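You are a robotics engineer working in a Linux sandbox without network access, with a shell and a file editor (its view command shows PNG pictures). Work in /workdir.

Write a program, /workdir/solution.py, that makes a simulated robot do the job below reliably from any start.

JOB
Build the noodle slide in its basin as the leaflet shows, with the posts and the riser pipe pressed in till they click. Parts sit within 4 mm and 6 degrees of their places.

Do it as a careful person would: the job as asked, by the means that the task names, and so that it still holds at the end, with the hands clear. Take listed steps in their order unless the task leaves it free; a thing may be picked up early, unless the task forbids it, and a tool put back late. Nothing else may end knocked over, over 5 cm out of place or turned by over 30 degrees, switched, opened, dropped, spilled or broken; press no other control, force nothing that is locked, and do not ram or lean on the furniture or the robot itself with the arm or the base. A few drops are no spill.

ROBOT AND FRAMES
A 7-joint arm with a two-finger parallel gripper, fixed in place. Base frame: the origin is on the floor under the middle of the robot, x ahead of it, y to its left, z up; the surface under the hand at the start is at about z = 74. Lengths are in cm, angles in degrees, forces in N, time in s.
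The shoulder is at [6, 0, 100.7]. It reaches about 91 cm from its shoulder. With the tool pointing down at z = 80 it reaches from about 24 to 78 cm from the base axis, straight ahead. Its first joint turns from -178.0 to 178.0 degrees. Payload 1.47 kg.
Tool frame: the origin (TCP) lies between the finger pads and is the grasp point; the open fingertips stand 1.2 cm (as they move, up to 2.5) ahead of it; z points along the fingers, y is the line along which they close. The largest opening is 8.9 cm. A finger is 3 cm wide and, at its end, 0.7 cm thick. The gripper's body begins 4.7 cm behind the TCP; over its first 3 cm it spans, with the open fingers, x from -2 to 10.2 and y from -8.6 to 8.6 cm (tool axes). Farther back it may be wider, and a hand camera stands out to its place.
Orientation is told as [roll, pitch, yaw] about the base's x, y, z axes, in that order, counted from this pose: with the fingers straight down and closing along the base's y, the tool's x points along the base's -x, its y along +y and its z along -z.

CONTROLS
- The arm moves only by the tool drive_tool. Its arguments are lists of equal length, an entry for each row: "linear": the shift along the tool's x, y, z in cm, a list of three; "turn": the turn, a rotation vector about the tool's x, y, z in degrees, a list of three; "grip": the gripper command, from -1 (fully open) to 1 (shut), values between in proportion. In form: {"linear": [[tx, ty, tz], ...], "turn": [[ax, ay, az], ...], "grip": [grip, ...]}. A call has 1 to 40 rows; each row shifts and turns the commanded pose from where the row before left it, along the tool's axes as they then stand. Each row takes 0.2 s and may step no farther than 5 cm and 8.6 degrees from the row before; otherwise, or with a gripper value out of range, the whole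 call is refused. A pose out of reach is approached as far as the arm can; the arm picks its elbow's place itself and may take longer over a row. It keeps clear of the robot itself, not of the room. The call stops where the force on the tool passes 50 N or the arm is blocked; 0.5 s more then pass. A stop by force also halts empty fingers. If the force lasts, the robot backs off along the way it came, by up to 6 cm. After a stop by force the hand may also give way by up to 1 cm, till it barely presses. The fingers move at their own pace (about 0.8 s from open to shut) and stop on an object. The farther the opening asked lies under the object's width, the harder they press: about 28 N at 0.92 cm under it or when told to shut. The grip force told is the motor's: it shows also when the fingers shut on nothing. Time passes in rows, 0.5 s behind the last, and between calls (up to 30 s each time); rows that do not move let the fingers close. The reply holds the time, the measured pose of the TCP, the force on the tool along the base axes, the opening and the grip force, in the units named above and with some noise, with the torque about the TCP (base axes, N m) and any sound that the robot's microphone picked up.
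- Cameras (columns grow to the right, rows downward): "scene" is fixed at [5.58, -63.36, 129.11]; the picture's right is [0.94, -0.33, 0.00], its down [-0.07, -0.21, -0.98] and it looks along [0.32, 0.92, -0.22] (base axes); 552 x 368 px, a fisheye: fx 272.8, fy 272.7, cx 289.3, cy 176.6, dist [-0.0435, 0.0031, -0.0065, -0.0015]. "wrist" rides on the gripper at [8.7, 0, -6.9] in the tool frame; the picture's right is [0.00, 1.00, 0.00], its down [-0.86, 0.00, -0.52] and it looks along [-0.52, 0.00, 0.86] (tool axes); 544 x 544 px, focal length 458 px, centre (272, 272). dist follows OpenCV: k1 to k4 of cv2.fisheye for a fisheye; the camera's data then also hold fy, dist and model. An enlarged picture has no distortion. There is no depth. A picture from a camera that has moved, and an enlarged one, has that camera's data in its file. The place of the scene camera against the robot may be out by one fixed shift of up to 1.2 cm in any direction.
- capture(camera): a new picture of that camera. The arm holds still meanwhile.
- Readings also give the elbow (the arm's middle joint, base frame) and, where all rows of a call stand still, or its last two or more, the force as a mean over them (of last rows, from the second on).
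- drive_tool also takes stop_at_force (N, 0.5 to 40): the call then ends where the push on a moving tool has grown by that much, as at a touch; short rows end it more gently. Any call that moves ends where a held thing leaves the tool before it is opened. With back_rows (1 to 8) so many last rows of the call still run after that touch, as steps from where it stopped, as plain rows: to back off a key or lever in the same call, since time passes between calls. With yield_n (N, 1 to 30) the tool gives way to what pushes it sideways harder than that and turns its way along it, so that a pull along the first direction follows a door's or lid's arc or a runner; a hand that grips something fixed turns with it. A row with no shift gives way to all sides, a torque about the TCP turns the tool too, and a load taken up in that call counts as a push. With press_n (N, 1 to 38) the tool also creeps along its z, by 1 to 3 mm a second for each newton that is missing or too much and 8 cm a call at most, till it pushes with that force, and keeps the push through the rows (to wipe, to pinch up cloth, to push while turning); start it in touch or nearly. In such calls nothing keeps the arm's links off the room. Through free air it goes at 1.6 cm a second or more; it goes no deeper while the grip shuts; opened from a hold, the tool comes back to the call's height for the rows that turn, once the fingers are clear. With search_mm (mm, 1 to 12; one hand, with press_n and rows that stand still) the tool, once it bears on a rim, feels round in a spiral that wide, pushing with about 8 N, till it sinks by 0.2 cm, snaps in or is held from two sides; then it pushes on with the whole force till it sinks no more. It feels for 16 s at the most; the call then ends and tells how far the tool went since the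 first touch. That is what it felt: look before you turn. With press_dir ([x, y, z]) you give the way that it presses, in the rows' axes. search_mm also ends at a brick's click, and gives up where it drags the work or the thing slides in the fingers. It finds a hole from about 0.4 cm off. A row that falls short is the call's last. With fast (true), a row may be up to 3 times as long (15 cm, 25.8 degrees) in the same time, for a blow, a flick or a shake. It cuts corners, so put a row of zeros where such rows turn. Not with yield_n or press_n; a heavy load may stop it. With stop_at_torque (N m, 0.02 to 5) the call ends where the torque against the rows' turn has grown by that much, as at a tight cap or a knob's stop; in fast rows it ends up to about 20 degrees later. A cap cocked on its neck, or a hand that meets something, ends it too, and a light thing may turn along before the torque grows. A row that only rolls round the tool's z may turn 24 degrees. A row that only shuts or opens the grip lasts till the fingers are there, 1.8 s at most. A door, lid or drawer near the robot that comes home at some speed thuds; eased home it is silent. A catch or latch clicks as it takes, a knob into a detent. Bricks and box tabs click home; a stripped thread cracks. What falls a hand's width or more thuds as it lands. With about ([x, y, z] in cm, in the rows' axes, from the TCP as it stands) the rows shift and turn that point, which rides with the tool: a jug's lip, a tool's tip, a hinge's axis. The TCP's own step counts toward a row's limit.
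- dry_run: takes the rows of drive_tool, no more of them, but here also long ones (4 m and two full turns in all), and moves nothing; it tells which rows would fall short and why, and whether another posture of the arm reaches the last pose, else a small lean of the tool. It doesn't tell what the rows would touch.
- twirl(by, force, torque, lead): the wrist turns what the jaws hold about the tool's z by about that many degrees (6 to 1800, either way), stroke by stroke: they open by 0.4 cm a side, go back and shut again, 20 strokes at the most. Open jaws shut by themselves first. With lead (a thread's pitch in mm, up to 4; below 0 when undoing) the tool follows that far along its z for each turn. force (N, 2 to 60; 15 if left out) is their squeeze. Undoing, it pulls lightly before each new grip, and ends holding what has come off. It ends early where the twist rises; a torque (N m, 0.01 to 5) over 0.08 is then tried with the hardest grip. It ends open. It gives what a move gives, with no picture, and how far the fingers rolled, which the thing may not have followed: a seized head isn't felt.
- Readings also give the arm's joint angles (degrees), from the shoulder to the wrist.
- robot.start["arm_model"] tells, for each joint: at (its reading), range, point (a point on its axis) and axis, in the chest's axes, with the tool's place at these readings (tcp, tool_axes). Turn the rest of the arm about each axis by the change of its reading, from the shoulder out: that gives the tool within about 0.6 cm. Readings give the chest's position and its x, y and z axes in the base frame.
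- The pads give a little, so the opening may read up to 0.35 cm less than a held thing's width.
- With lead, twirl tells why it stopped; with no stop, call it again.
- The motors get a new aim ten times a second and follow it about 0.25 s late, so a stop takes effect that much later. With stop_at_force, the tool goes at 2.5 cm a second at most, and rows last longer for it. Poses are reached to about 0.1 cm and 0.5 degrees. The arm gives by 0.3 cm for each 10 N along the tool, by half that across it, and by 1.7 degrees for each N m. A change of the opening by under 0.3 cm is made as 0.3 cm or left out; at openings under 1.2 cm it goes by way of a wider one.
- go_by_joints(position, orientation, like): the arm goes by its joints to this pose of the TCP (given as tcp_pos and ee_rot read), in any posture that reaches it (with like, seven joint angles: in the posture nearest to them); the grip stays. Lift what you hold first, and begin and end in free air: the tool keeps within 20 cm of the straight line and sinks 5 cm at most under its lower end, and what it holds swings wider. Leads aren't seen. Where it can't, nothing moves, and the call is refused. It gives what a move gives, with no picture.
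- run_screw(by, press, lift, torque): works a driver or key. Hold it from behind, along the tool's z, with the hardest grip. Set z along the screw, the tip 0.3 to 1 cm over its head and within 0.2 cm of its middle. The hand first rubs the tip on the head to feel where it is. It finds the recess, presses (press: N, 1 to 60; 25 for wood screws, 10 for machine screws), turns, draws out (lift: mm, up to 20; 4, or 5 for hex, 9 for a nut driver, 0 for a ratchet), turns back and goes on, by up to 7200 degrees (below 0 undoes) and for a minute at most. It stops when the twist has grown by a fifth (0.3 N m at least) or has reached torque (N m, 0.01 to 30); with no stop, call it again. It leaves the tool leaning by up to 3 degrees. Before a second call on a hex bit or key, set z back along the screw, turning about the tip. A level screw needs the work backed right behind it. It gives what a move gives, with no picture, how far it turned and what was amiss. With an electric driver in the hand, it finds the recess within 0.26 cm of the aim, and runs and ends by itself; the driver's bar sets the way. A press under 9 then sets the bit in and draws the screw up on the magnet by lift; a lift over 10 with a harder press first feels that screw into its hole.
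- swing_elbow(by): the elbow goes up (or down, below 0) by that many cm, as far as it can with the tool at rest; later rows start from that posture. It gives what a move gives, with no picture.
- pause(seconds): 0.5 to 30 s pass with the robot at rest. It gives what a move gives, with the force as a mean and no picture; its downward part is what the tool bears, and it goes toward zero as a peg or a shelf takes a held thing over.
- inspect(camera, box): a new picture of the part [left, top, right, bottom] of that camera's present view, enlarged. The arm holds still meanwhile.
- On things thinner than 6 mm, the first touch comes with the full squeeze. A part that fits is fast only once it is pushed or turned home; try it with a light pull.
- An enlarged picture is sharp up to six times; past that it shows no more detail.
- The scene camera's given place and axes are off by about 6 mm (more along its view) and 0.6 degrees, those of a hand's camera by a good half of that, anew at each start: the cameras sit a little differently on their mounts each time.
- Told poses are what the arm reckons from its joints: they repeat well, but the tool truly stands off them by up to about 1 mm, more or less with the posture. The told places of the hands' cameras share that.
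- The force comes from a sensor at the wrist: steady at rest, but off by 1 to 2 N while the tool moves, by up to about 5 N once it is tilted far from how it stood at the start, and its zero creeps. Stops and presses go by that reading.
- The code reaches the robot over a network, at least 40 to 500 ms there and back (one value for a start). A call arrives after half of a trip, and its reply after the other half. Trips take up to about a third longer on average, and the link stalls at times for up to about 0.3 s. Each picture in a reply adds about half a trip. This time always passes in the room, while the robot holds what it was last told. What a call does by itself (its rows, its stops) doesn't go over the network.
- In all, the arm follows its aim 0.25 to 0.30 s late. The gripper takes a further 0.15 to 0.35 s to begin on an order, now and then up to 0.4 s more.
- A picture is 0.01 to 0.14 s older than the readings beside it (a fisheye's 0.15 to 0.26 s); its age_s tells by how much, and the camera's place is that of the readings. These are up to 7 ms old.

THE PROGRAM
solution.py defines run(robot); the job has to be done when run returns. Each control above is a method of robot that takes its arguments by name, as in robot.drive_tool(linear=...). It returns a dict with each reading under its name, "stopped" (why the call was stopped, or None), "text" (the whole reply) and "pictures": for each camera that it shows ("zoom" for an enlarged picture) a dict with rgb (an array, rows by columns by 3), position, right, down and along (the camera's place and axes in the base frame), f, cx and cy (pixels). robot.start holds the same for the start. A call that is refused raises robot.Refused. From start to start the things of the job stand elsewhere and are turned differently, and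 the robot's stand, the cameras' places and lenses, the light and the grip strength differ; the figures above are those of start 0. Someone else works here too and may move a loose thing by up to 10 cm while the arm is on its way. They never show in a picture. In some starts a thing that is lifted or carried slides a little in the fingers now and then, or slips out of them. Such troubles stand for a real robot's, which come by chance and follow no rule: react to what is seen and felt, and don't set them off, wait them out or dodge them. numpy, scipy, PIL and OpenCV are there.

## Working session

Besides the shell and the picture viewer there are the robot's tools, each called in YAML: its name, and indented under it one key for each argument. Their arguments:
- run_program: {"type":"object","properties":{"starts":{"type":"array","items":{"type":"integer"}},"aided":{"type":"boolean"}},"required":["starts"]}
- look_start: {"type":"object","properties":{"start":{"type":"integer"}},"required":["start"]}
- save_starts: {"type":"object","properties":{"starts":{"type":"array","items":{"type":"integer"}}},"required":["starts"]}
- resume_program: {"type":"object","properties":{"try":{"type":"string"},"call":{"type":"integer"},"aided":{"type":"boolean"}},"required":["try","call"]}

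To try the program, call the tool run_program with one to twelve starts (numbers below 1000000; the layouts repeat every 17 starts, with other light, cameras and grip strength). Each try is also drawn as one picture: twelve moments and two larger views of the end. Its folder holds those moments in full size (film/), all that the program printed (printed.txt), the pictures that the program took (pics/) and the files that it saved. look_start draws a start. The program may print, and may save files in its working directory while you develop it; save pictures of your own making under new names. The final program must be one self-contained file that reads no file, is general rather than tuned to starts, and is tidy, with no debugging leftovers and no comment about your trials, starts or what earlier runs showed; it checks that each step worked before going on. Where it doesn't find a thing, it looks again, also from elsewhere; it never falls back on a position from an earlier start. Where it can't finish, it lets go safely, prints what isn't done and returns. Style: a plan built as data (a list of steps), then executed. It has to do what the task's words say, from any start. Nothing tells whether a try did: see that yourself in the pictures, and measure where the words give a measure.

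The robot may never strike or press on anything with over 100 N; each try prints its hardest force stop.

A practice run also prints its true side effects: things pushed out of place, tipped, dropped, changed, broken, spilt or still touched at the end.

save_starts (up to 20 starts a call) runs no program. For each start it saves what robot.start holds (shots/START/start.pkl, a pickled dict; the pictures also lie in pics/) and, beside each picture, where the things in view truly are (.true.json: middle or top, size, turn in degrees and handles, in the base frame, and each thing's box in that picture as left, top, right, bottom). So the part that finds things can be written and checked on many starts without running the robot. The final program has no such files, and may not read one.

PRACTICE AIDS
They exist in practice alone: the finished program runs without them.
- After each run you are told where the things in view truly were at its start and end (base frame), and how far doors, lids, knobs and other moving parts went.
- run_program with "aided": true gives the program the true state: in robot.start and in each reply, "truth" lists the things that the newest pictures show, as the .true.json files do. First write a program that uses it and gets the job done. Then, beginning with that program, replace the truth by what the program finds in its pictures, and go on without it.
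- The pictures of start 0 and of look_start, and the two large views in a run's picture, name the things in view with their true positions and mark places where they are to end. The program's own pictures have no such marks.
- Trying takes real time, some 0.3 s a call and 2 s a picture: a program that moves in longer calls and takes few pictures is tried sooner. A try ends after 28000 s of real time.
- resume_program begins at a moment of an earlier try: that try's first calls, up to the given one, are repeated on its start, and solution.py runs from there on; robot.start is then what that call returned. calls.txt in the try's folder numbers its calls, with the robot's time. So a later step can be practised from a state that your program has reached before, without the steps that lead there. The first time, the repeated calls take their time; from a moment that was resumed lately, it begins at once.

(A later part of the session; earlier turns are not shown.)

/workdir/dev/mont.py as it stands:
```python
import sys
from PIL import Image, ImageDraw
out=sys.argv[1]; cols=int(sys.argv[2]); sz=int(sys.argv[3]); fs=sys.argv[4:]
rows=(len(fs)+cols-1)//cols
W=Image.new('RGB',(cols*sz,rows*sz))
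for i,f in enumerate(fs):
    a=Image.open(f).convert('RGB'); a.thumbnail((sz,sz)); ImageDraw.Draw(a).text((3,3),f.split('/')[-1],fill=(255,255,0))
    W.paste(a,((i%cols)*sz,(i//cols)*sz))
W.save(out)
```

View /workdir/pics/a.png

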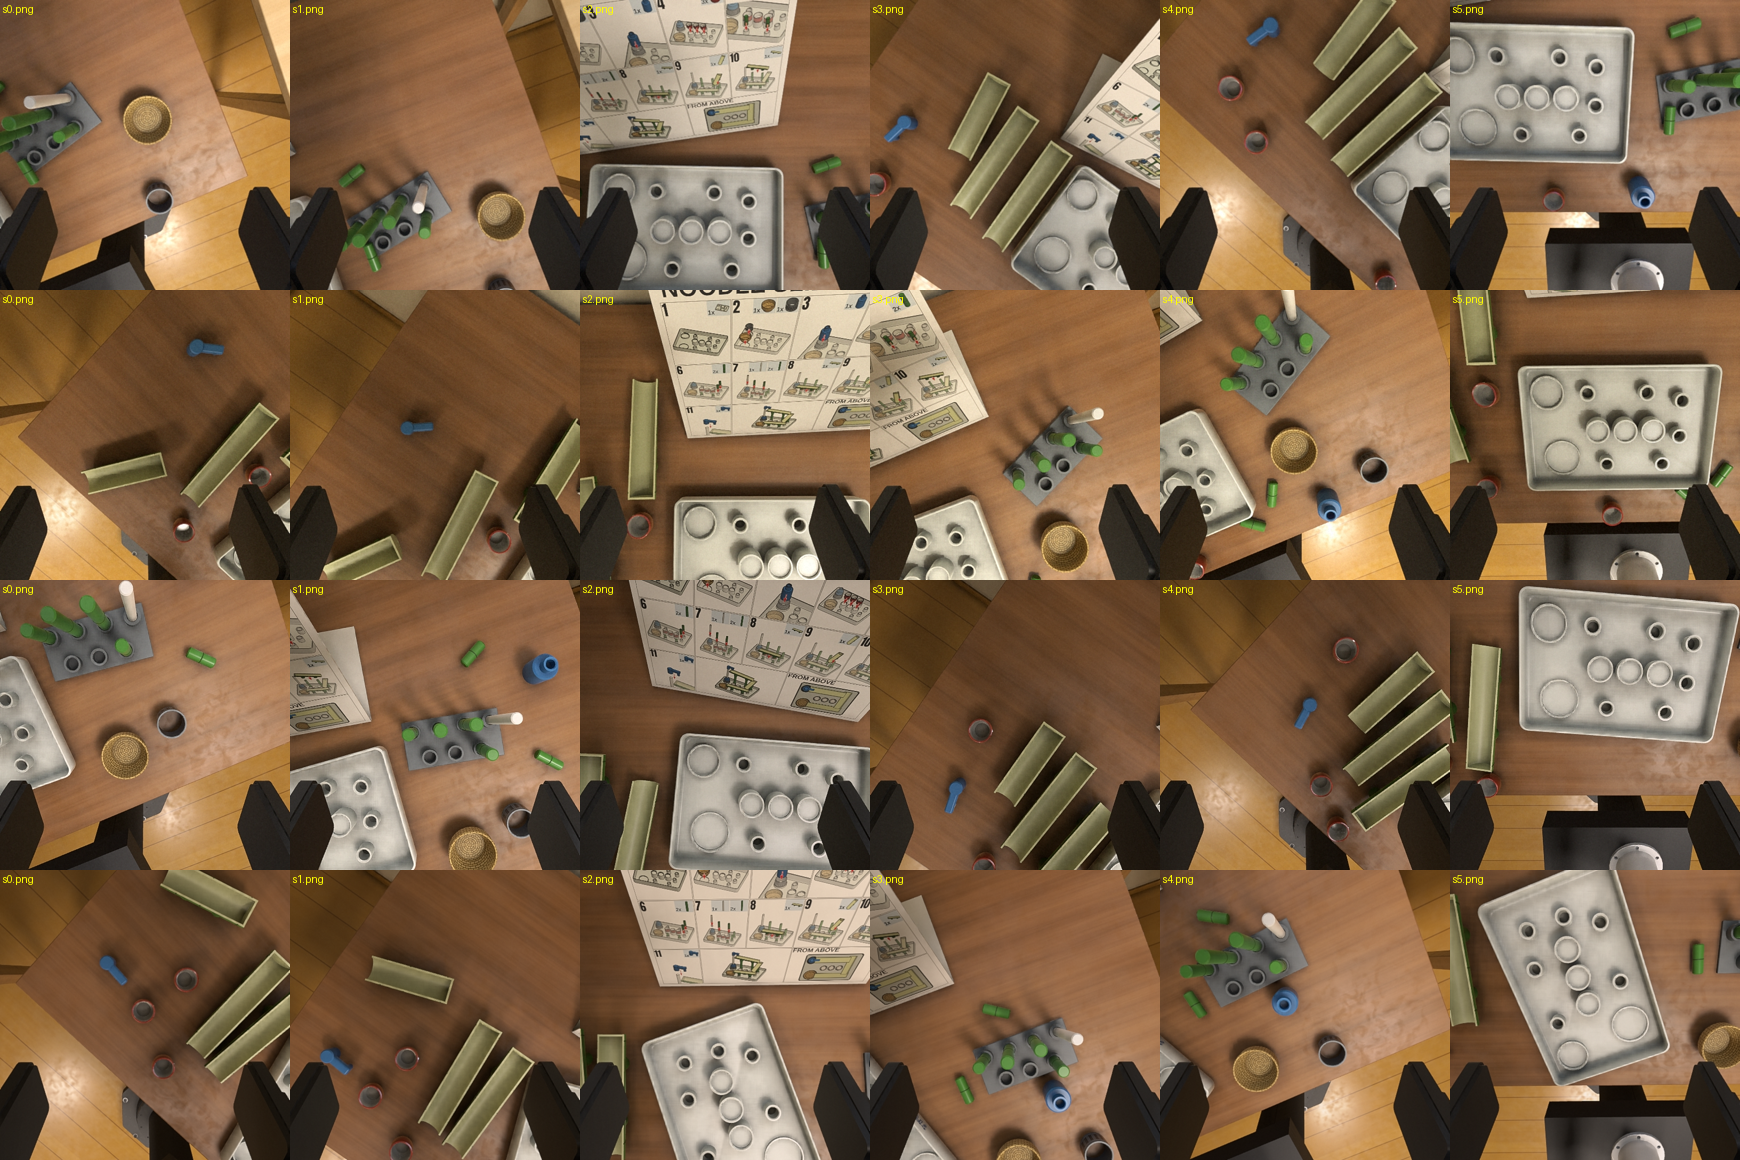

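```bash
cd /workdir && ls -la . dev runs shots | head -120 && cat dev/kin.py dev/explib.py
```

```text
.:
total 36
drwxr-xr-x  7 agent agent 4096 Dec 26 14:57 .
drwxr-xr-x 22 root  root  4096 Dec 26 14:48 ..
drwxr-xr-x  2 agent agent 4096 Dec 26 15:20 dev
drwxr-xr-x  2 agent agent 4096 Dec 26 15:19 pics
drwxr-xr-x 20 agent agent 4096 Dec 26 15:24 runs
drwxr-xr-x 31 agent agent 4096 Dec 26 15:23 shots
-rw-r--r--  1 agent agent 7051 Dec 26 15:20 solution.py
drwxr-xr-x  3 agent agent 4096 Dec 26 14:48 start0

dev:
total 64
drwxr-xr-x 2 agent agent 4096 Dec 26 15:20 .
drwxr-xr-x 7 agent agent 4096 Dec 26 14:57 ..
-rw-r--r-- 1 agent agent 1796 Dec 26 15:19 basin_fit.pkl
-rw-r--r-- 1 agent agent 1096 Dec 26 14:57 e1.py
-rw-r--r-- 1 agent agent 1818 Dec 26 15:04 e2.py
-rw-r--r-- 1 agent agent 1508 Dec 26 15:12 e3.py
-rw-r--r-- 1 agent agent  579 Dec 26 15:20 e4.py
-rw-r--r-- 1 agent agent 4212 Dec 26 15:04 explib.py
-rw-r--r-- 1 agent agent 2336 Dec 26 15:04 kin.py
-rw-r--r-- 1 agent agent 1875 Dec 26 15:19 m_basin.py
-rw-r--r-- 1 agent agent 3583 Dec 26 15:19 m_parts.py
-rw-r--r-- 1 agent agent 7196 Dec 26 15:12 mfit.py
-rw-r--r-- 1 agent agent  388 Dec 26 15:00 mont.py
-rw-r--r-- 1 agent agent 1118 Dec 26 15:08 rect.py

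runs:
total 80
drwxr-xr-x 20 agent agent 4096 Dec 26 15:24 .
drwxr-xr-x  7 agent agent 4096 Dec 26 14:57 ..
drwxr-xr-x  3 agent agent 4096 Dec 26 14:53 002_start1
drwxr-xr-x  4 agent agent 4096 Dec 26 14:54 003_start3
drwxr-xr-x  4 agent agent 4096 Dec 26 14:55 004_start2
drwxr-xr-x  4 agent agent 4096 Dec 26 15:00 005_start2
drwxr-xr-x  4 agent agent 4096 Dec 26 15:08 006_start1
drwxr-xr-x  4 agent agent 4096 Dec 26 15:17 007_start8
drwxr-xr-x  4 agent agent 4096 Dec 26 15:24 009_start0
drwxr-xr-x  4 agent agent 4096 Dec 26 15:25 009_start10
drwxr-xr-x  4 agent agent 4096 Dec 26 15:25 009_start18
drwxr-xr-x  4 agent agent 4096 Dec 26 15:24 009_start22
drwxr-xr-x  4 agent agent 4096 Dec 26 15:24 009_start26
drwxr-xr-x  4 agent agent 4096 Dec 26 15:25 009_start28
drwxr-xr-x  4 agent agent 4096 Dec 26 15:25 009_start36
drwxr-xr-x  4 agent agent 4096 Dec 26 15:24 009_start4
drwxr-xr-x  4 agent agent 4096 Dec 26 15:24 009_start40
drwxr-xr-x  4 agent agent 4096 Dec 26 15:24 009_start54
drwxr-xr-x  4 agent agent 4096 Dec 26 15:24 009_start58
drwxr-xr-x  4 agent agent 4096 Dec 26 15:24 009_start8

shots:
total 124
drwxr-xr-x 31 agent agent 4096 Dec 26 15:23 .
drwxr-xr-x  7 agent agent 4096 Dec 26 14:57 ..
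drwxr-xr-x  3 agent agent 4096 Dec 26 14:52 0
drwxr-xr-x  3 agent agent 4096 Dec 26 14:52 1
drwxr-xr-x  3 agent agent 4096 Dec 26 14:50 10
drwxr-xr-x  3 agent agent 4096 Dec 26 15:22 1003
drwxr-xr-x  3 agent agent 4096 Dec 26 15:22 102
drwxr-xr-x  3 agent agent 4096 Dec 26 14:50 11
drwxr-xr-x  3 agent agent 4096 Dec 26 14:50 12
drwxr-xr-x  3 agent agent 4096 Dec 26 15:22 123456
drwxr-xr-x  3 agent agent 4096 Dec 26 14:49 13
drwxr-xr-x  3 agent agent 4096 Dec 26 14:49 14
drwxr-xr-x  3 agent agent 4096 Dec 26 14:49 15
drwxr-xr-x  3 agent agent 4096 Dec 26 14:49 16
drwxr-xr-x  3 agent agent 4096 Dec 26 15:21 17
drwxr-xr-x  3 agent agent 4096 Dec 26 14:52 2
drwxr-xr-x  3 agent agent 4096 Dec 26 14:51 3
drwxr-xr-x  3 agent agent 4096 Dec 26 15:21 34
drwxr-xr-x  3 agent agent 4096 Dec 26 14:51 4
drwxr-xr-x  3 agent agent 4096 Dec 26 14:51 5
drwxr-xr-x  3 agent agent 4096 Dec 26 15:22 5015
drwxr-xr-x  3 agent agent 4096 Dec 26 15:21 51
drwxr-xr-x  3 agent agent 4096 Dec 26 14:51 6
drwxr-xr-x  3 agent agent 4096 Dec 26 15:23 654321
drwxr-xr-x  3 agent agent 4096 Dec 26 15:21 68
drwxr-xr-x  3 agent agent 4096 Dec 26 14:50 7
drwxr-xr-x  3 agent agent 4096 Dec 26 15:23 777777
drwxr-xr-x  3 agent agent 4096 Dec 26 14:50 8
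drwxr-xr-x  3 agent agent 4096 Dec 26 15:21 85
drwxr-xr-x  3 agent agent 4096 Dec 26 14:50 9
drwxr-xr-x  3 agent agent 4096 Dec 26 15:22 99994
import numpy as np
from scipy.spatial.transform import Rotation
def spin(axis, deg):
    return Rotation.from_rotvec(np.multiply.outer(np.radians(deg), axis)).as_matrix()
class Arm:
    def __init__(self, start):
        m = start["arm_model"]
        chest = np.array(start["chest position"])
        self.at, self.range = np.array(m["at"]), np.array(m["range"])
        self.point, self.axis = np.array(m["point"]) + chest, np.array(m["axis"])
        self.axis /= np.linalg.norm(self.axis, axis=1)[:, None]
        self.tcp = np.array(m["tcp"]) + chest
        self.tool = Rotation.from_matrix(np.array(m["tool_axes"]).T).as_matrix()
    def forward(self, q):
        q = np.atleast_2d(q)
        R, t = np.tile(np.eye(3), (len(q), 1, 1)), np.zeros((len(q), 3))
        points, axes = [], []
        for j in range(7):
            points.append(R @ self.point[j] + t)
            axes.append(R @ self.axis[j])
            R = R @ spin(self.axis[j], q[:, j] - self.at[j])
            t = points[-1] - R @ self.point[j]
        return R @ self.tcp + t, R @ self.tool, np.stack(points, 1), np.stack(axes, 1)
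    def inverse(self, p, R, seed=None):
        p=np.atleast_2d(p); R=np.reshape(R,(-1,3,3))
        if seed is None:
            w = p - 24.7 * R[:, :, 2] - self.point[0]
            q = np.tile([0., 10, 0, 90, 0, 80, 0], (len(p), 1))
            q[:, 0] = np.degrees(np.arctan2(w[:, 1], w[:, 0]))
            d = self.forward(q)[1].transpose(0, 2, 1) @ R
            q[:, 6] = np.degrees(np.arctan2(d[:, 1, 0] - d[:, 0, 1], d[:, 0, 0] + d[:, 1, 1]))
        else:
            q = np.array(np.broadcast_to(seed, (len(p), 7)), float)
        for _ in range(25):
            p0, R0, points, axes = self.forward(q)
            err = np.c_[p - p0, 20 * Rotation.from_matrix(R @ R0.transpose(0, 2, 1)).as_rotvec()]
            if np.abs(err).max() < 0.02: break
            J = np.concatenate([np.cross(axes, p0[:, None] - points), 20 * axes], 2)
            J[:, 2] = 0
            step = np.degrees(J @ np.linalg.solve(J.transpose(0, 2, 1) @ J + 1.0 * np.eye(6), err[..., None]))[..., 0]
            q += step * np.minimum(1, 25 / (np.abs(step).max(1, keepdims=True) + 1e-9))
            q[:, 3] = np.clip(q[:, 3], 26, 178)
        if seed is None: q[:, 6] = (q[:, 6] + 180) % 360 - 180
        return q, np.abs(err).max(1) < 0.1
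import numpy as np, pickle, time
from scipy.spatial.transform import Rotation as Ro
from PIL import Image
R0=np.diag([-1.,1,-1])
def Rof(e): return Ro.from_euler('xyz',e,degrees=True).as_matrix()@R0
def eof(R): return Ro.from_matrix(R@R0).as_euler('xyz',degrees=True)
CAMP=np.array([8.68,0,-6.93]); CAMR=np.array([[0,1,0],[-0.8558,0,-0.5173],[-0.5173,0,0.8558]]).T
def viewpose(t,az,el,d,up=True):
    a,e=np.radians([az,el]); al=np.array([np.cos(a)*np.cos(e),np.sin(a)*np.cos(e),-np.sin(e)])
    right=np.array([-np.sin(a),np.cos(a),0])*(-1 if up else 1); down=np.cross(al,right)
    R=np.c_[right,down,al]@CAMR.T
    return np.array(t)-d*al-R@CAMP,R
def down(yaw,tilt=0):
    return spin(np.array([0,0,1.]),yaw)@spin(np.array([0,1.,0]),-tilt)@np.diag([1.,-1,-1])
class X:
    def __init__(s,robot): s.r=robot; s.last=robot.start; s.g=-1; s.pics=[]; s.A=Arm(robot.start)
    def pose(s): return np.array(s.last['tcp_pos']),Rof(s.last['ee_rot'])
    def rows(s,path,**kw):
        P,R=s.pose(); L=[];T=[]
        for p,R1 in path:
            rv=Ro.from_matrix(R.T@R1).as_rotvec(degrees=True); d=p-P
            n=int(max(np.linalg.norm(d)/kw.get('step',4.8),np.linalg.norm(rv)/8.4))+1
            for i in range(n):
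                L.append((R.T@d/n).tolist());T.append((rv/n).tolist()); R=R@Ro.from_rotvec(rv/n,degrees=True).as_matrix()
            P=p
        kw.pop('step',None)
        for i in range(0,len(L),40):
            s.last=s.r.drive_tool(linear=L[i:i+40],turn=T[i:i+40],grip=[s.g]*len(L[i:i+40]),**kw)
            if s.last['stopped']: break
        if s.last['stopped'] or np.linalg.norm(s.pose()[0]-P)>0.5: print('SHORT',P,s.last['text'])
        return s.last
    def go(s,p,R1,g=None,**kw):
        if g is not None: s.g=g
        return s.rows([(np.array(p,float),R1)],**kw)
    def grip(s,g,n=1):
        s.g=g; s.last=s.r.drive_tool(linear=[[0,0,0]]*n,turn=[[0,0,0]]*n,grip=[g]*n); return s.last
    def travel(s,p,R,hi=104):
        P,Rc=s.pose(); a=P.copy(); a[2]=max(a[2],hi); b=np.array(p,float); b[2]=max(b[2],hi)
        q,ok=s.A.inverse([a,b,p],[Rc,R,R])
        if not ok.all() or abs(q[1:,6]).max()>172: print('no ik',p,q,ok); return False
        if abs(q[0,6]-s.last['joint angles'][6])>180: q[0,6]-=360*np.sign(q[0,6])
        n=int(max(abs(q[1]-q[0]).max()/7,np.linalg.norm(a-b)/4))+1
        ps,Rs=s.A.forward(np.linspace(q[0],q[1],n+1))[:2]; ps[:,2]=np.maximum(ps[:,2],hi)
        s.rows(list(zip(ps,Rs))+[(np.array(p,float),R)]*2)
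        print('plan',np.round(q[2]),'got',s.last['joint angles'])
        return True
    def home(s):
        P,R=s.pose(); s.go([P[0],P[1],max(P[2],106)],R)
        az=np.degrees(np.arctan2(P[1],P[0]-6)); p=np.array([6+42*np.cos(np.radians(az)),42*np.sin(np.radians(az)),108]); R=down(az)
        q=s.A.inverse(p,R)[0][0]
        s.last=s.r.go_by_joints(position=p.tolist(),orientation=eof(R).tolist(),like=q.tolist()); print(s.last['text'])
    def shot(s,name,box=None,cam='wrist'):
        r=s.r.capture(camera=cam) if box is None else s.r.inspect(camera=cam,box=[int(b) for b in box])
        p=r['pictures'][cam if box is None else 'zoom']
        s.pics.append(dict(name=name,pic=p,tcp=r.get('tcp_pos',s.last['tcp_pos']),rot=r.get('ee_rot',s.last['ee_rot']),truth=r.get('truth'),width=r.get('gripper_width',s.last['gripper_width']),q=s.last['joint angles']))
        Image.fromarray(p['rgb']).save(name+'.png'); return r
    def view(s,name,t,az,el,d,size=None,up=True,hi=104):
        p,R=viewpose(t,az,el,d,up)
        if not s.travel(p,R,hi): print(name,'skipped'); return
        if size is None: return s.shot(name)
        h=min(272,458*size/d/2); return s.shot(name,[272-h,272-h,272+h,272+h])
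    def scene_zoom(s,name,pt,size):
        c=s.r.start['pictures']['scene']; d=np.array(pt)-c['position']; v=np.array([d@c['right'],d@c['down'],d@c['along']])
        th=np.arctan2(np.hypot(*v[:2]),v[2]); k=c['dist']; td=th*(1+k[0]*th**2+k[1]*th**4+k[2]*th**6+k[3]*th**8)
        u=v[:2]/np.hypot(*v[:2])*td*c['f']+[c['cx'],c['cy']]; h=c['f']*size/np.linalg.norm(d)/2
        return s.shot(name,[max(0,u[0]-h*1.5),max(0,u[1]-h),min(552,u[0]+h*1.5),min(368,u[1]+h)],'scene')
    def dump(s): pickle.dump(s.pics,open('pics.pkl','wb'))
```

```bash
cd /workdir && cat dev/mfit.py dev/m_basin.py dev/m_parts.py dev/e4.py
```

```text
# measuring tool: parametric meshes fitted to edges in several views
import numpy as np, cv2, pickle
from scipy.spatial.transform import Rotation
def pose(p=(0,0,0),R=None):
    T=np.eye(4); T[:3,3]=p
    if R is not None: T[:3,:3]=R
    return T
def rot(*rv): return Rotation.from_rotvec(rv,degrees=True).as_matrix()
def apply(T,P): return P@T[:3,:3].T+T[:3,3]
def lathe(profile,at=(0,0,0),n=32,arc=360):
    r,z=np.array(profile,float).T; a=np.radians(np.linspace(0,arc,n+1))
    return np.stack([np.outer(r,np.cos(a)),np.outer(r,np.sin(a)),np.outer(z,np.ones(n+1))],-1)+at
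def rounded(profile,hx,hy,n=5,at=(0,0,0)):
    r,z=np.array(profile,float).T
    a=np.concatenate([np.linspace(90*k,90*k+90,n+1) for k in range(4)]+[[0]]); k=np.r_[np.repeat(np.arange(4),n+1),0]
    cx=np.array([1,-1,-1,1])[k]*hx; cy=np.array([1,1,-1,-1])[k]*hy; a=np.radians(a)
    f=(r>=0)[:,None]
    return np.stack([(np.outer(r,np.cos(a))+cx)*f,(np.outer(r,np.sin(a))+cy)*f,np.outer(z,np.ones(len(a)))],-1)+at
class Shape:
    def __init__(s,grids):
        s.V=np.concatenate([g.reshape(-1,3) for g in grids]); F=[]; o=0; G=[]
        for gi,g in enumerate(grids):
            i=o+np.arange(g.shape[0]*g.shape[1]).reshape(g.shape[:2]); o+=i.size
            a,b,c,d=i[:-1,:-1].ravel(),i[:-1,1:].ravel(),i[1:,1:].ravel(),i[1:,:-1].ravel()
            F+= [np.c_[a,b,c],np.c_[a,c,d]]; G+=[gi]*(2*len(a))
        F=np.concatenate(F); _,first,inv=np.unique(np.round(s.V,4)+0.,axis=0,return_index=True,return_inverse=True); F=first[inv.ravel()][F]
        N=np.cross(s.V[F[:,1]]-s.V[F[:,0]],s.V[F[:,2]]-s.V[F[:,0]]); A=np.linalg.norm(N,axis=1); k=A>1e-7
        s.F,s.N=F[k],N[k]/A[k,None]
        E=np.sort(s.F[:,[0,1,1,2,2,0]].reshape(-1,2),1); fid=np.arange(len(E))//3
        s.E,i0=np.unique(E,axis=0,return_index=True); _,i1=np.unique(E[::-1],axis=0,return_index=True)
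        s.EF=np.c_[fid[i0],fid[::-1][i1]]
        s.sharp=((s.N[s.EF[:,0]]*s.N[s.EF[:,1]]).sum(1)<0.9)
class View:
    def __init__(s,pic):
        s.rgb=pic['rgb']; s.f=pic['f']; s.c=np.array([pic['cx'],pic['cy']])-.5
        s.told=pose(pic['position'],Rotation.from_matrix(np.c_[pic['right'],pic['down'],pic['along']]).as_matrix()); s.T=s.told
        s.bl={}
    def cal(s,d): s.T=s.told@pose(d[:3],rot(*d[3:]))
    def cam(s,P): return (P-s.T[:3,3])@s.T[:3,:3]
    def proj(s,P):
        C=s.cam(P); return C[...,:2]/np.maximum(C[...,2:],1)*s.f+s.c
    def blur(s,b):
        if b not in s.bl: s.bl[b]=cv2.GaussianBlur(s.rgb.astype('f4'),(0,0),b)
        return s.bl[b]
def hidden(v,P,tri):
    C=v.cam(P); u=C[:,:2]/C[:,2:]; K=v.cam(tri); K=K[(K[...,2]>0.5).all(1)]; t=K[...,:2]/K[...,2:]
    lo,hi=t.min(1),t.max(1)
    i,j=np.nonzero((u[:,:1]>lo[:,0])&(u[:,:1]<hi[:,0])&(u[:,1:]>lo[:,1])&(u[:,1:]<hi[:,1]))
    d=t[j]-u[i,None]; e=np.roll(d,-1,1); f=np.roll(d,-2,1); w=e[...,0]*f[...,1]-e[...,1]*f[...,0]; w/=w.sum(1,keepdims=True)+1e-18
    hit=(w>0).all(1)&(1/((w/K[j,:,2]).sum(1)+1e-18)<C[i,2]-0.1)
    return np.bincount(i[hit],minlength=len(P))>0
def samples(sh,T,v,spacing=5,occ=None):
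    V=apply(T,sh.V); front=((sh.N@T[:3,:3].T)*(v.T[:3,3]-V[sh.F[:,0]])).sum(1)>0
    a,b=front[sh.EF].T; e=sh.E[(a!=b)|(sh.sharp&a)]
    U=v.proj(V); d=U[e[:,1]]-U[e[:,0]]; L=np.linalg.norm(d,axis=1); n=np.minimum(np.ceil(L/spacing),300).astype(int)
    k=np.repeat(np.arange(len(e)),n); t=(np.arange(len(k))-np.repeat(np.cumsum(n)-n,n)+.5)/n[k]
    e=e[k]; P=V[e[:,0]]*(1-t[:,None])+V[e[:,1]]*t[:,None]; u=v.proj(P); nrm=d[k][:,::-1]*[1,-1]/L[k,None]; w=L[k]/n[k]/spacing
    ok=(u>4).all(1)&(u<np.array(v.rgb.shape[1::-1])-5).all(1)
    tri=V[sh.F[front]]
    if occ is not None: tri=np.concatenate([tri,occ])
    ok[ok]=~hidden(v,P[ok],tri)
    return e[ok],t[ok],u[ok],nrm[ok],w[ok]
def peaks(v,u,nrm,rng):
    im=v.blur(max(0.6,round(rng/6,1))); s=np.arange(-rng-1,rng+1.01,max(.5,rng/12)); tan=nrm[:,::-1]*[1,-1]; pr=0
    for o in (-1.5,0,1.5):
        q=(u[:,None]+s[:,None]*nrm[:,None]+o*tan[:,None]).astype('f4'); pr=pr+cv2.remap(im,q[...,0],q[...,1],cv2.INTER_CUBIC,borderMode=cv2.BORDER_REPLICATE)/3
    h=s[1]-s[0]; g=np.linalg.norm(pr[:,2:]-pr[:,:-2],axis=2)/(2*h); s=s[1:-1]
    m=g[:,1:-1]; pk=(m>=g[:,2:])&(m>g[:,:-2]); sc=pk*m/(m+6)*np.exp(-.5*(s[1:-1]/(rng*.55))**2)
    j=sc.argmax(1); i=np.arange(len(j)); a,b,c=g[i,j],g[i,j+1],g[i,j+2]
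    return s[j+1]+h*np.clip(.5*(a-c)/(a-2*b+c-1e-6),-.5,.5),(sc[i,j]>0)*b**2/(b**2+16)
def box(lo,hi):
    lo,hi=np.array(lo),np.array(hi); c=(lo+hi)/2; h=(hi-lo)/2
    return rounded([(-1,-h[2]),(0,-h[2]),(0,h[2]),(-1,h[2])],h[0],h[1],1,c)
def fingers(d):
    from rect import Rof
    w=d.get('width',8.89)/2; tip=2.52-5.5+np.sqrt(5.5**2-(w-.9)**2)
    sh=Shape([box([-2,w-.3,-6],[2,w+2,tip+.4]),box([-2,-w-2,-6],[2,-w+.3,tip+.4])])
    return apply(pose(d['tcp'],Rof(d['rot'])),sh.V)[sh.F]
def fit(build,p0,free,shots,cal,ranges,prior={},verbose=True,freecal=False):
    """build(p)->(grids,T); shots: list of (View,occ,calkey)"""
    p=dict(p0); cal={k:np.array(c,float) for k,c in cal.items()}; keys=sorted(cal)
    for rng in ranges:
        g,Ts=build(p); sh=Shape(g); alt=[]
        for k in free:
            q=dict(p); q[k]+=1e-3; g2,T2=build(q); alt.append((np.concatenate([x.reshape(-1,3) for x in g2]),T2))
        Js=[];rs=[];ws=[]
        for v,occ,ck in shots:
            v.cal(cal[ck]); e,t,u,nrm,w=samples(sh,Ts[ck],v,occ=occ)
            if len(u)==0: continue
            r,c=peaks(v,u,nrm,rng*(v.f/457.7)**.5); pt=lambda V,T:apply(T,V[e[:,0]]*(1-t[:,None])+V[e[:,1]]*t[:,None])
            J=[((v.proj(pt(V,T[ck]))-u)*nrm).sum(1)/1e-3 for V,T in alt]
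            if freecal:
                for kk in keys:
                    for i in range(6):
                        if kk!=ck: J.append(0*r); continue
                        v.cal(cal[ck]+np.eye(6)[i]*1e-3); J.append(((v.proj(pt(sh.V,Ts[ck]))-u)*nrm).sum(1)/1e-3)
                v.cal(cal[ck])
            sc=(v.f/457.7)**.5; Js.append(np.array(J).T/sc); rs.append(r/sc); ws.append(w*c)
        J,r,w=np.concatenate(Js),np.concatenate(rs),np.concatenate(ws); x=np.zeros(J.shape[1]); k=max(.4,rng/4)
        for _ in range(6):
            W=w/(1+((r-J@x)/k)**2); H=J.T@(J*W[:,None]); x=np.linalg.solve(H+np.eye(len(x))*30*k,J.T@(W*r))
        for i,kk in enumerate(free): p[kk]+=x[i]
        if freecal:
            for i,kk in enumerate(keys): cal[kk]+=x[len(free)+6*i:len(free)+6*i+6]
    if verbose: print('n',len(r),'med',np.median(abs(r[w>.3])).round(3),{k:round(float(p[k]),3) for k in free},{k:np.round(c,3) for k,c in cal.items()} if freecal else '')
    return p,cal
def draw(build,p,shots,cal,out,cols=3,sz=544):
    g,Ts=build(p); sh=Shape(g); ims=[]
    for v,occ,ck in shots:
        v.cal(cal[ck]); u=samples(sh,Ts[ck],v,4,occ)[2]; k=sz/544; im=cv2.resize(v.rgb,(sz,sz))
        for a in ((u+.5)*k-.5): im[int(round(a[1])),int(round(a[0]))]=(255,0,255)
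        ims.append(im)
    while len(ims)%cols: ims.append(ims[0]*0)
    cv2.imwrite(out,np.vstack([np.hstack(ims[i:i+cols]) for i in range(0,len(ims),cols)])[...,::-1])
def load(run,key):
    return {d['name']:(View(d['pic']),fingers(d),key) for d in pickle.load(open(f'/workdir/runs/{run}/pics.pkl','rb')) if not d['name'].startswith('g_')}
from mfit import *
A=load('006_start1',1); B=load('005_start2',2); C=load('007_start8',3)
p=dict(x1=41.78,y1=5.,a1=-90.3,x2=47.1,y2=16.8,a2=-88.2,x3=42.9,y3=15.3,a3=-91.,
 t0x=-5.8,t0y=7.,t1x=5.2,t1y=7.,m0x=11.8,m0y=5.5,m1x=11.8,m1y=-1.3,s0x=-2.2,s0y=-7.,s1x=8.8,s1y=-7.,d0x=-4.,d0y=0.,d1x=1.2,d1y=0.,d2x=6.4,d2y=0.,px=-13.6,py=7.,nx=-11.2,ny=-6.2,
 fl=.5,sh=3.2,so=1.46,si=1.2,sb=1.03,sc=.18,dh=4.2,do=2.26,di=2.02,db=1.85,dc=.18,df=3.3,ph=1.7,po=3.22,pi=3.0,pb=2.83,pc=.16,nh=1.25,no=3.72,ni=3.5,nb=3.33,nc=.16,H=4.24,hx=18.,hy=12.,cr=1.6,wt=.35,tp=0.,bz=0.1)
def build(p):
    g=[]; fl=p['fl']
    ring=lambda k,bot:[(p[k+'o'],fl),(p[k+'o'],p[k+'h']),(p[k+'i'],p[k+'h']),(p[k+'b'],p[k+'h']-p[k+'c']),(p[k+'b'],bot),(0,bot)]
    for k in ('t0','t1','m0','m1','s0','s1'): g.append(lathe(ring('s',.8),(p[k+'x'],p[k+'y'],0)))
    for k in ('d0','d1','d2'): g.append(lathe(ring('d',p['df']),(p[k+'x'],p[k+'y'],0)))
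    for k in 'pn': g.append(lathe(ring(k,fl),(p[k+'x'],p[k+'y'],0)))
    c=p['cr']; w=p['wt']; g.append(rounded([(c-p['tp'],p['bz']),(c,p['H']),(c-w,p['H']),(c-w-p['tp'],fl)],p['hx']-c,p['hy']-c))
    return g,{k:pose((p[f'x{k}'],p[f'y{k}'],74),rot(0,0,p[f'a{k}'])) for k in (1,2,3)}
shots=[D[k] for D in (A,B,C) for k in D if k.startswith('basin')]
cal={1:np.array([ 0.305, -0.086,  0.427, -0.347,  0.101,  0.254]),2:np.array([0.07, -0.144,  0.188,  0.261,  0.206, -0.028]),3:np.array([-0.22 , -0.164,  0.362, -0.308,  0.015, -0.077])}
p,cal=fit(build,p,['x3','y3','a3'],shots,cal,[3,3],freecal=True)
fr=[k for k in p if k not in("y2","bz","pc","nc")]
p,cal=fit(build,p,fr,shots,cal,[3,3,3,2,2,2,2],freecal=True)
p,cal=fit(build,p,fr,shots,cal,[2,2,2,2,1.5,1.5,1.5],freecal=True)
pickle.dump((p,cal),open('/workdir/dev/basin_fit.pkl','wb'))
draw(build,p,[C[k] for k in 'basinpra basinprb basinnra basinnrb basindhb basinsob'.split()],cal,'/workdir/pics/a.png')
from mfit import *
A=load('006_start1',1); B=load('005_start2',2); C=load('007_start8',3)
cal=pickle.load(open('basin_fit.pkl','rb'))[1]
def go(name,mk,p,places,shots,fixed=()):
    cal2={}; sh=[]
    for i,(pl,ss) in enumerate(zip(places,shots)):
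        p.update({f'x{i}':pl[0],f'y{i}':pl[1],f'a{i}':pl[2] if len(pl)>2 else 0.})
        for v,o,k in ss: cal2[i]=cal[k]; sh.append((v,o,i))
    build=lambda p:(mk(p),{i:pose((p[f'x{i}'],p[f'y{i}'],74),rot(0,0,p[f'a{i}'])) for i in cal2})
    pf=[f'{c}{i}' for i in cal2 for c in ('xya' if len(places[i])>2 else 'xy')]
    print(name)
    p,_=fit(build,p,pf,sh,cal2,[8,6,5,4],verbose=False)
    p,_=fit(build,p,[k for k in p if k not in fixed and (k in pf or not k[-1].isdigit())],sh,cal2,[6,5,5,4,4,3,3,3,2,2,2,1.5,1.5])
    draw(build,p,sh[:6],cal2,f'/workdir/pics/f_{name}.png')
go('pump',lambda p:[lathe([(0,0),(p['r']-p['c'],0),(p['r'],p['c']),(p['r'],p['h']-p['d']),(p['r']-p['d'],p['h']),(p['n'],p['h']),(p['n'],p['H']),(p['i'],p['H']),(p['b'],p['H']-.16),(p['b'],5),(0,5)])],
   dict(r=2.35,c=.2,h=5.5,d=.3,n=1.25,H=7.3,i=.95,b=.8),[(25,-27.1),(36.9,-35.3),(66,-15.1)],[[A['pump_a'],A['pump_b']],[B['pump_top'],B['pump_side']],[C['pump_a']]])
go('screen',lambda p:[lathe([(p['b'],0),(p['r'],0),(p['r'],p['H']),(p['i'],p['H']),(p['b'],p['H']-.15),(p['b'],0)])],
   dict(r=2.75,H=3.6,i=2.52,b=2.4),[(28.1,-38.4),(32,-13.7),(60.3,-34.3)],[[A['reen_a']],[B['reen_top']],[C['reen_a']]])
go('dish',lambda p:[lathe([(0,0),(p['f'],0),(p['f'],p['fh']),(p['r'],p['s']),(p['r'],p['H']-.1),(p['r']-.1,p['H']),(p['i'],p['H']),(p['i'],p['s']),(p['f']-.3,p['fh']),(p['f']-.3,.3),(0,.3)])],
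   dict(f=1.8,fh=.9,r=2.25,s=1.5,H=3.2,i=2.0),[(29.7,31.7),(41.4,54.6)],[[A['dish_a'],A['dish_b']],[C['dish_a']]])
go('strainer',lambda p:[lathe([(0,0),(p['f'],0),(p['f'],p['fh']),(p['r'],p['s']),(p['r'],p['H']),(p['i'],p['H']),(p['i'],p['s']),(p['f']-.4,p['fh']),(p['f']-.4,.3),(0,.3)])],
   dict(f=3.25,fh=1.,r=4.5,s=2.8,H=4.4,i=4.2),[(38.6,-25.8),(43.9,-9.5),(35.5,-14.9)],[[A['iner_a'],A['iner_b']],[B['iner_top']],[C['iner_a'],C['iner_b']]])
go('spout',lambda p:[lathe([(0,0),(p['r'],0),(p['r'],p['H']-.2),(p['r']-.2,p['H']),(0,p['H'])]),lathe([(0,p['nz']),(p['nr'],p['nz']),(p['nq'],2.4),(0,2.4)],(p['nx'],0,0)),rounded([(-1,p['lo']),(.1,p['lo']),(.25,p['lo']+.15),(.25,p['hi']-.15),(.1,p['hi']),(-1,p['hi'])],p['L']/2-.25,p['w']-.25,2,(p['L']/2,0,0))],
   dict(r=1.3,H=3.6,nz=0.,nr=.62,nq=.7,nx=4.2,lo=2.1,hi=3.4,L=5.,w=.8),[(57.7-1.85*.63,55.4+1.85*.777,-51),(38.3-1.85*.777,68.5+1.85*.63,-39),(44.5+1.85*.98,39.6+1.85*.19,-169)],[[A['spout_a']],[B['pump_spout_side']],[C['spout_a'],C['spout_b']]])
def chute(p):
    R,r,a,b,t=p['R'],p['r'],p['a'],p['b'],p['t']
    g=lathe([(0,a),(R,a),(R,b),(r,b),(r,a+t),(0,a+t)],n=16,arc=180)[...,[2,0,1]]*[1,-1,-1]
    cut=[np.array([[(x0,s*y0,0),(x1,s*y1,0)] for (x0,y0),(x1,y1) in zip([(a,0),(a,R),(b,R)],[(a+t,0),(a+t,r),(b,r)])],float)[:,::-s] for s in (1,-1)]
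    T=pose((0,0,p['z']),rot(0,p['sl'],0))
    return [apply(T,x) for x in [g]+cut]+[lathe([(0,0),(p['sr'],0),(p['sr'],2.2),(0,2.2)],(s*p['d'],0,0)) for s in (1,-1)]
go('long',chute,dict(R=2.4,r=2.1,a=-11.25,b=11.25,t=.3,z=4.8,sl=3.5,sr=1.4,d=5.5),[(50.7,47.5,180),(59.9,30.6,-90),(44.2,39.1,180),(65.2,28.8,1)],[[C['lch1_a'],C['lch1_b'],C['lch1_d']],[C['lch0_c'],C['lch0_a'],C['lch0_d']],[B['long_chute_top']],[A['lch_c']]])
go('short',chute,dict(R=2.4,r=2.1,a=-8,b=8,t=.3,z=4.6,sl=3.5,sr=1.4,d=3.4),[(61.6,62.9,70),(30.4,49.8,150),(67.9,55.4,-178)],[[C['sch0_a'],C['sch0_e'],C['lch1_d']],[A['sch_a'],A['sch_c']],[B['short_chute_side']]])
def run(robot):
    x=X(robot); T=robot.start['truth']
    G=lambda n,i=0:[o for o in T if o['name']==n][i]
    x.home()
    V=[((40,-28),-25,103),((62,-24),-20,90),((66,14),0,85),((58,52),35,90),((38,52),45,100),((40,10),0,105)]
    if x.pose()[0][1]>10: V=[V[i] for i in (4,3,2,1,0,5)]
    for i,(t,az,el) in enumerate(V): x.view(f's{i}',[*t,74],az,el,50)
    b=np.array(G('noodle basin')['centre']); b[2]=76; a=np.degrees(np.arctan2(b[1],b[0]-6))
    for i,(az,el,d) in enumerate([(a-100,112,38),(a,125,36),(a+100,112,38)]):
        x.view(f'basin{i}',b,az,el,d)
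    x.dump()
```

View /workdir/start0/pics/000_scene.png

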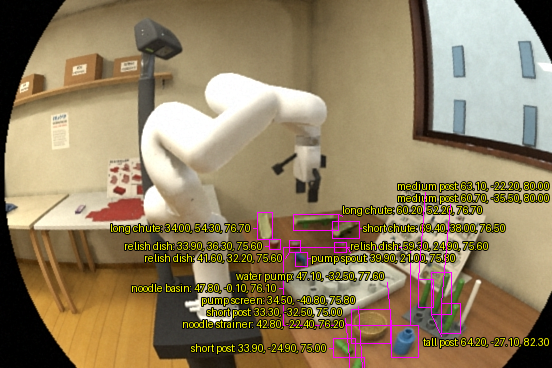

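```bash
cd /workdir && ls runs/009_start0 runs/004_start2 runs/003_start3 pics; python dev/mont.py pics/a.png 3 544 runs/009_start0/s{0,1,2,3,4,5}.png; cat shots/0/pics/*wrist.true.json | head -60
```

```text
pics:
a.png
b.png
f_dish.png
f_long.png
f_pump.png
f_screen.png
f_short.png
f_spout.png
f_strainer.png
leaf.png
m1.png

runs/003_start3:
calls.txt
film
film.png
pics
printed.txt
solution.py

runs/004_start2:
calls.txt
film
film.png
leaflet.png
pics
printed.txt
solution.py

runs/009_start0:
basin0.png
basin1.png
basin2.png
calls.txt
film
film.png
pics
pics.pkl
printed.txt
s0.png
s1.png
s2.png
s3.png
s4.png
s5.png
solution.py
{"time_s": 0.0, "things": [{"name": "noodle basin", "centre": [47.8, -0.1, 76.1], "size": [36.0, 24.0, 4.3], "yaw": -171.0, "tilt": 0, "foot_top_z": [74.0, 78.3], "box": [0, 1, 310, 421]}, {"name": "long chute", "centre": [34.0, 54.3, 76.7], "size": [22.5, 4.8, 5.5], "yaw": -98.0, "tilt": 0, "foot_top_z": [74.0, 79.5]}, {"name": "short chute", "centre": [69.4, 38.0, 76.5], "size": [16.0, 4.8, 5.1], "yaw": 26.0, "tilt": 0, "foot_top_z": [74.0, 79.1], "box": [510, 374, 544, 422]}, {"name": "long chute", "centre": [60.2, 52.2, 76.7], "size": [22.5, 4.8, 5.5], "yaw": 1.0, "tilt": 0, "foot_top_z": [74.0, 79.5]}, {"name": "relish dish", "centre": [33.9, 36.3, 75.6], "size": [4.5, 4.5, 3.2], "yaw": 174.0, "tilt": 0, "foot_top_z": [74.0, 77.2]}, {"name": "relish dish", "centre": [59.3, 24.9, 75.6], "size": [4.5, 4.5, 3.2], "yaw": 68.0, "tilt": 0, "foot_top_z": [74.0, 77.2], "box": [391, 328, 440, 377]}, {"name": "relish dish", "centre": [41.6, 32.2, 75.6], "size": [4.5, 4.5, 3.2], "yaw": 61.0, "tilt": 0, "foot_top_z": [74.0, 77.2], "box": [506, 159, 544, 219]}, {"name": "pump screen", "centre": [34.5, -40.8, 75.8], "size": [5.5, 5.5, 3.6], "yaw": 75.0,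 "tilt": 0, "foot_top_z": [74.0, 77.6]}, {"name": "water pump", "centre": [47.1, -32.5, 77.6], "size": [4.7, 4.7, 7.3], "yaw": 145.0, "tilt": 0, "foot_top_z": [74.0, 81.3]}, {"name": "pump spout", "centre": [39.9, 21.0, 75.8], "size": [6.3, 2.6, 3.6], "yaw": -73.0, "tilt": 0, "foot_top_z": [74.0, 77.6], "box": [364, 139, 450, 191]}, {"name": "noodle strainer", "centre": [42.8, -22.4, 76.2], "size": [9.0, 9.0, 4.4], "yaw": -85.0, "tilt": 0, "foot_top_z": [74.0, 78.4]}, {"name": "short post", "centre": [33.9, -24.9, 75.0], "size": [2.0, 2.0, 5.5], "yaw": -165.0, "tilt": 90, "foot_top_z": [74.0, 76.0]}, {"name": "short post", "centre": [33.3, -32.5, 75.0], "size": [2.0, 2.0, 5.5], "yaw": -41.0, "tilt": 90, "foot_top_z": [74.0, 76.0]}, {"name": "medium post", "centre": [60.7, -35.5, 80.0], "size": [2.0, 2.0, 10.5], "yaw": -77.0, "tilt": 0, "foot_top_z": [74.8, 85.3]}, {"name": "medium post", "centre": [63.1, -22.2, 80.0], "size": [2.0, 2.0, 10.5], "yaw": -77.0, "tilt": 0, "foot_top_z": [74.8, 85.3]}, {"name": "tall post", "centre": [64.2, -27.1, 82.3], "size": [2.0, 2.0, 15.0], "yaw": -77.0, "tilt": 0, "foot_top_z": [74.8, 89.8]}]}
```

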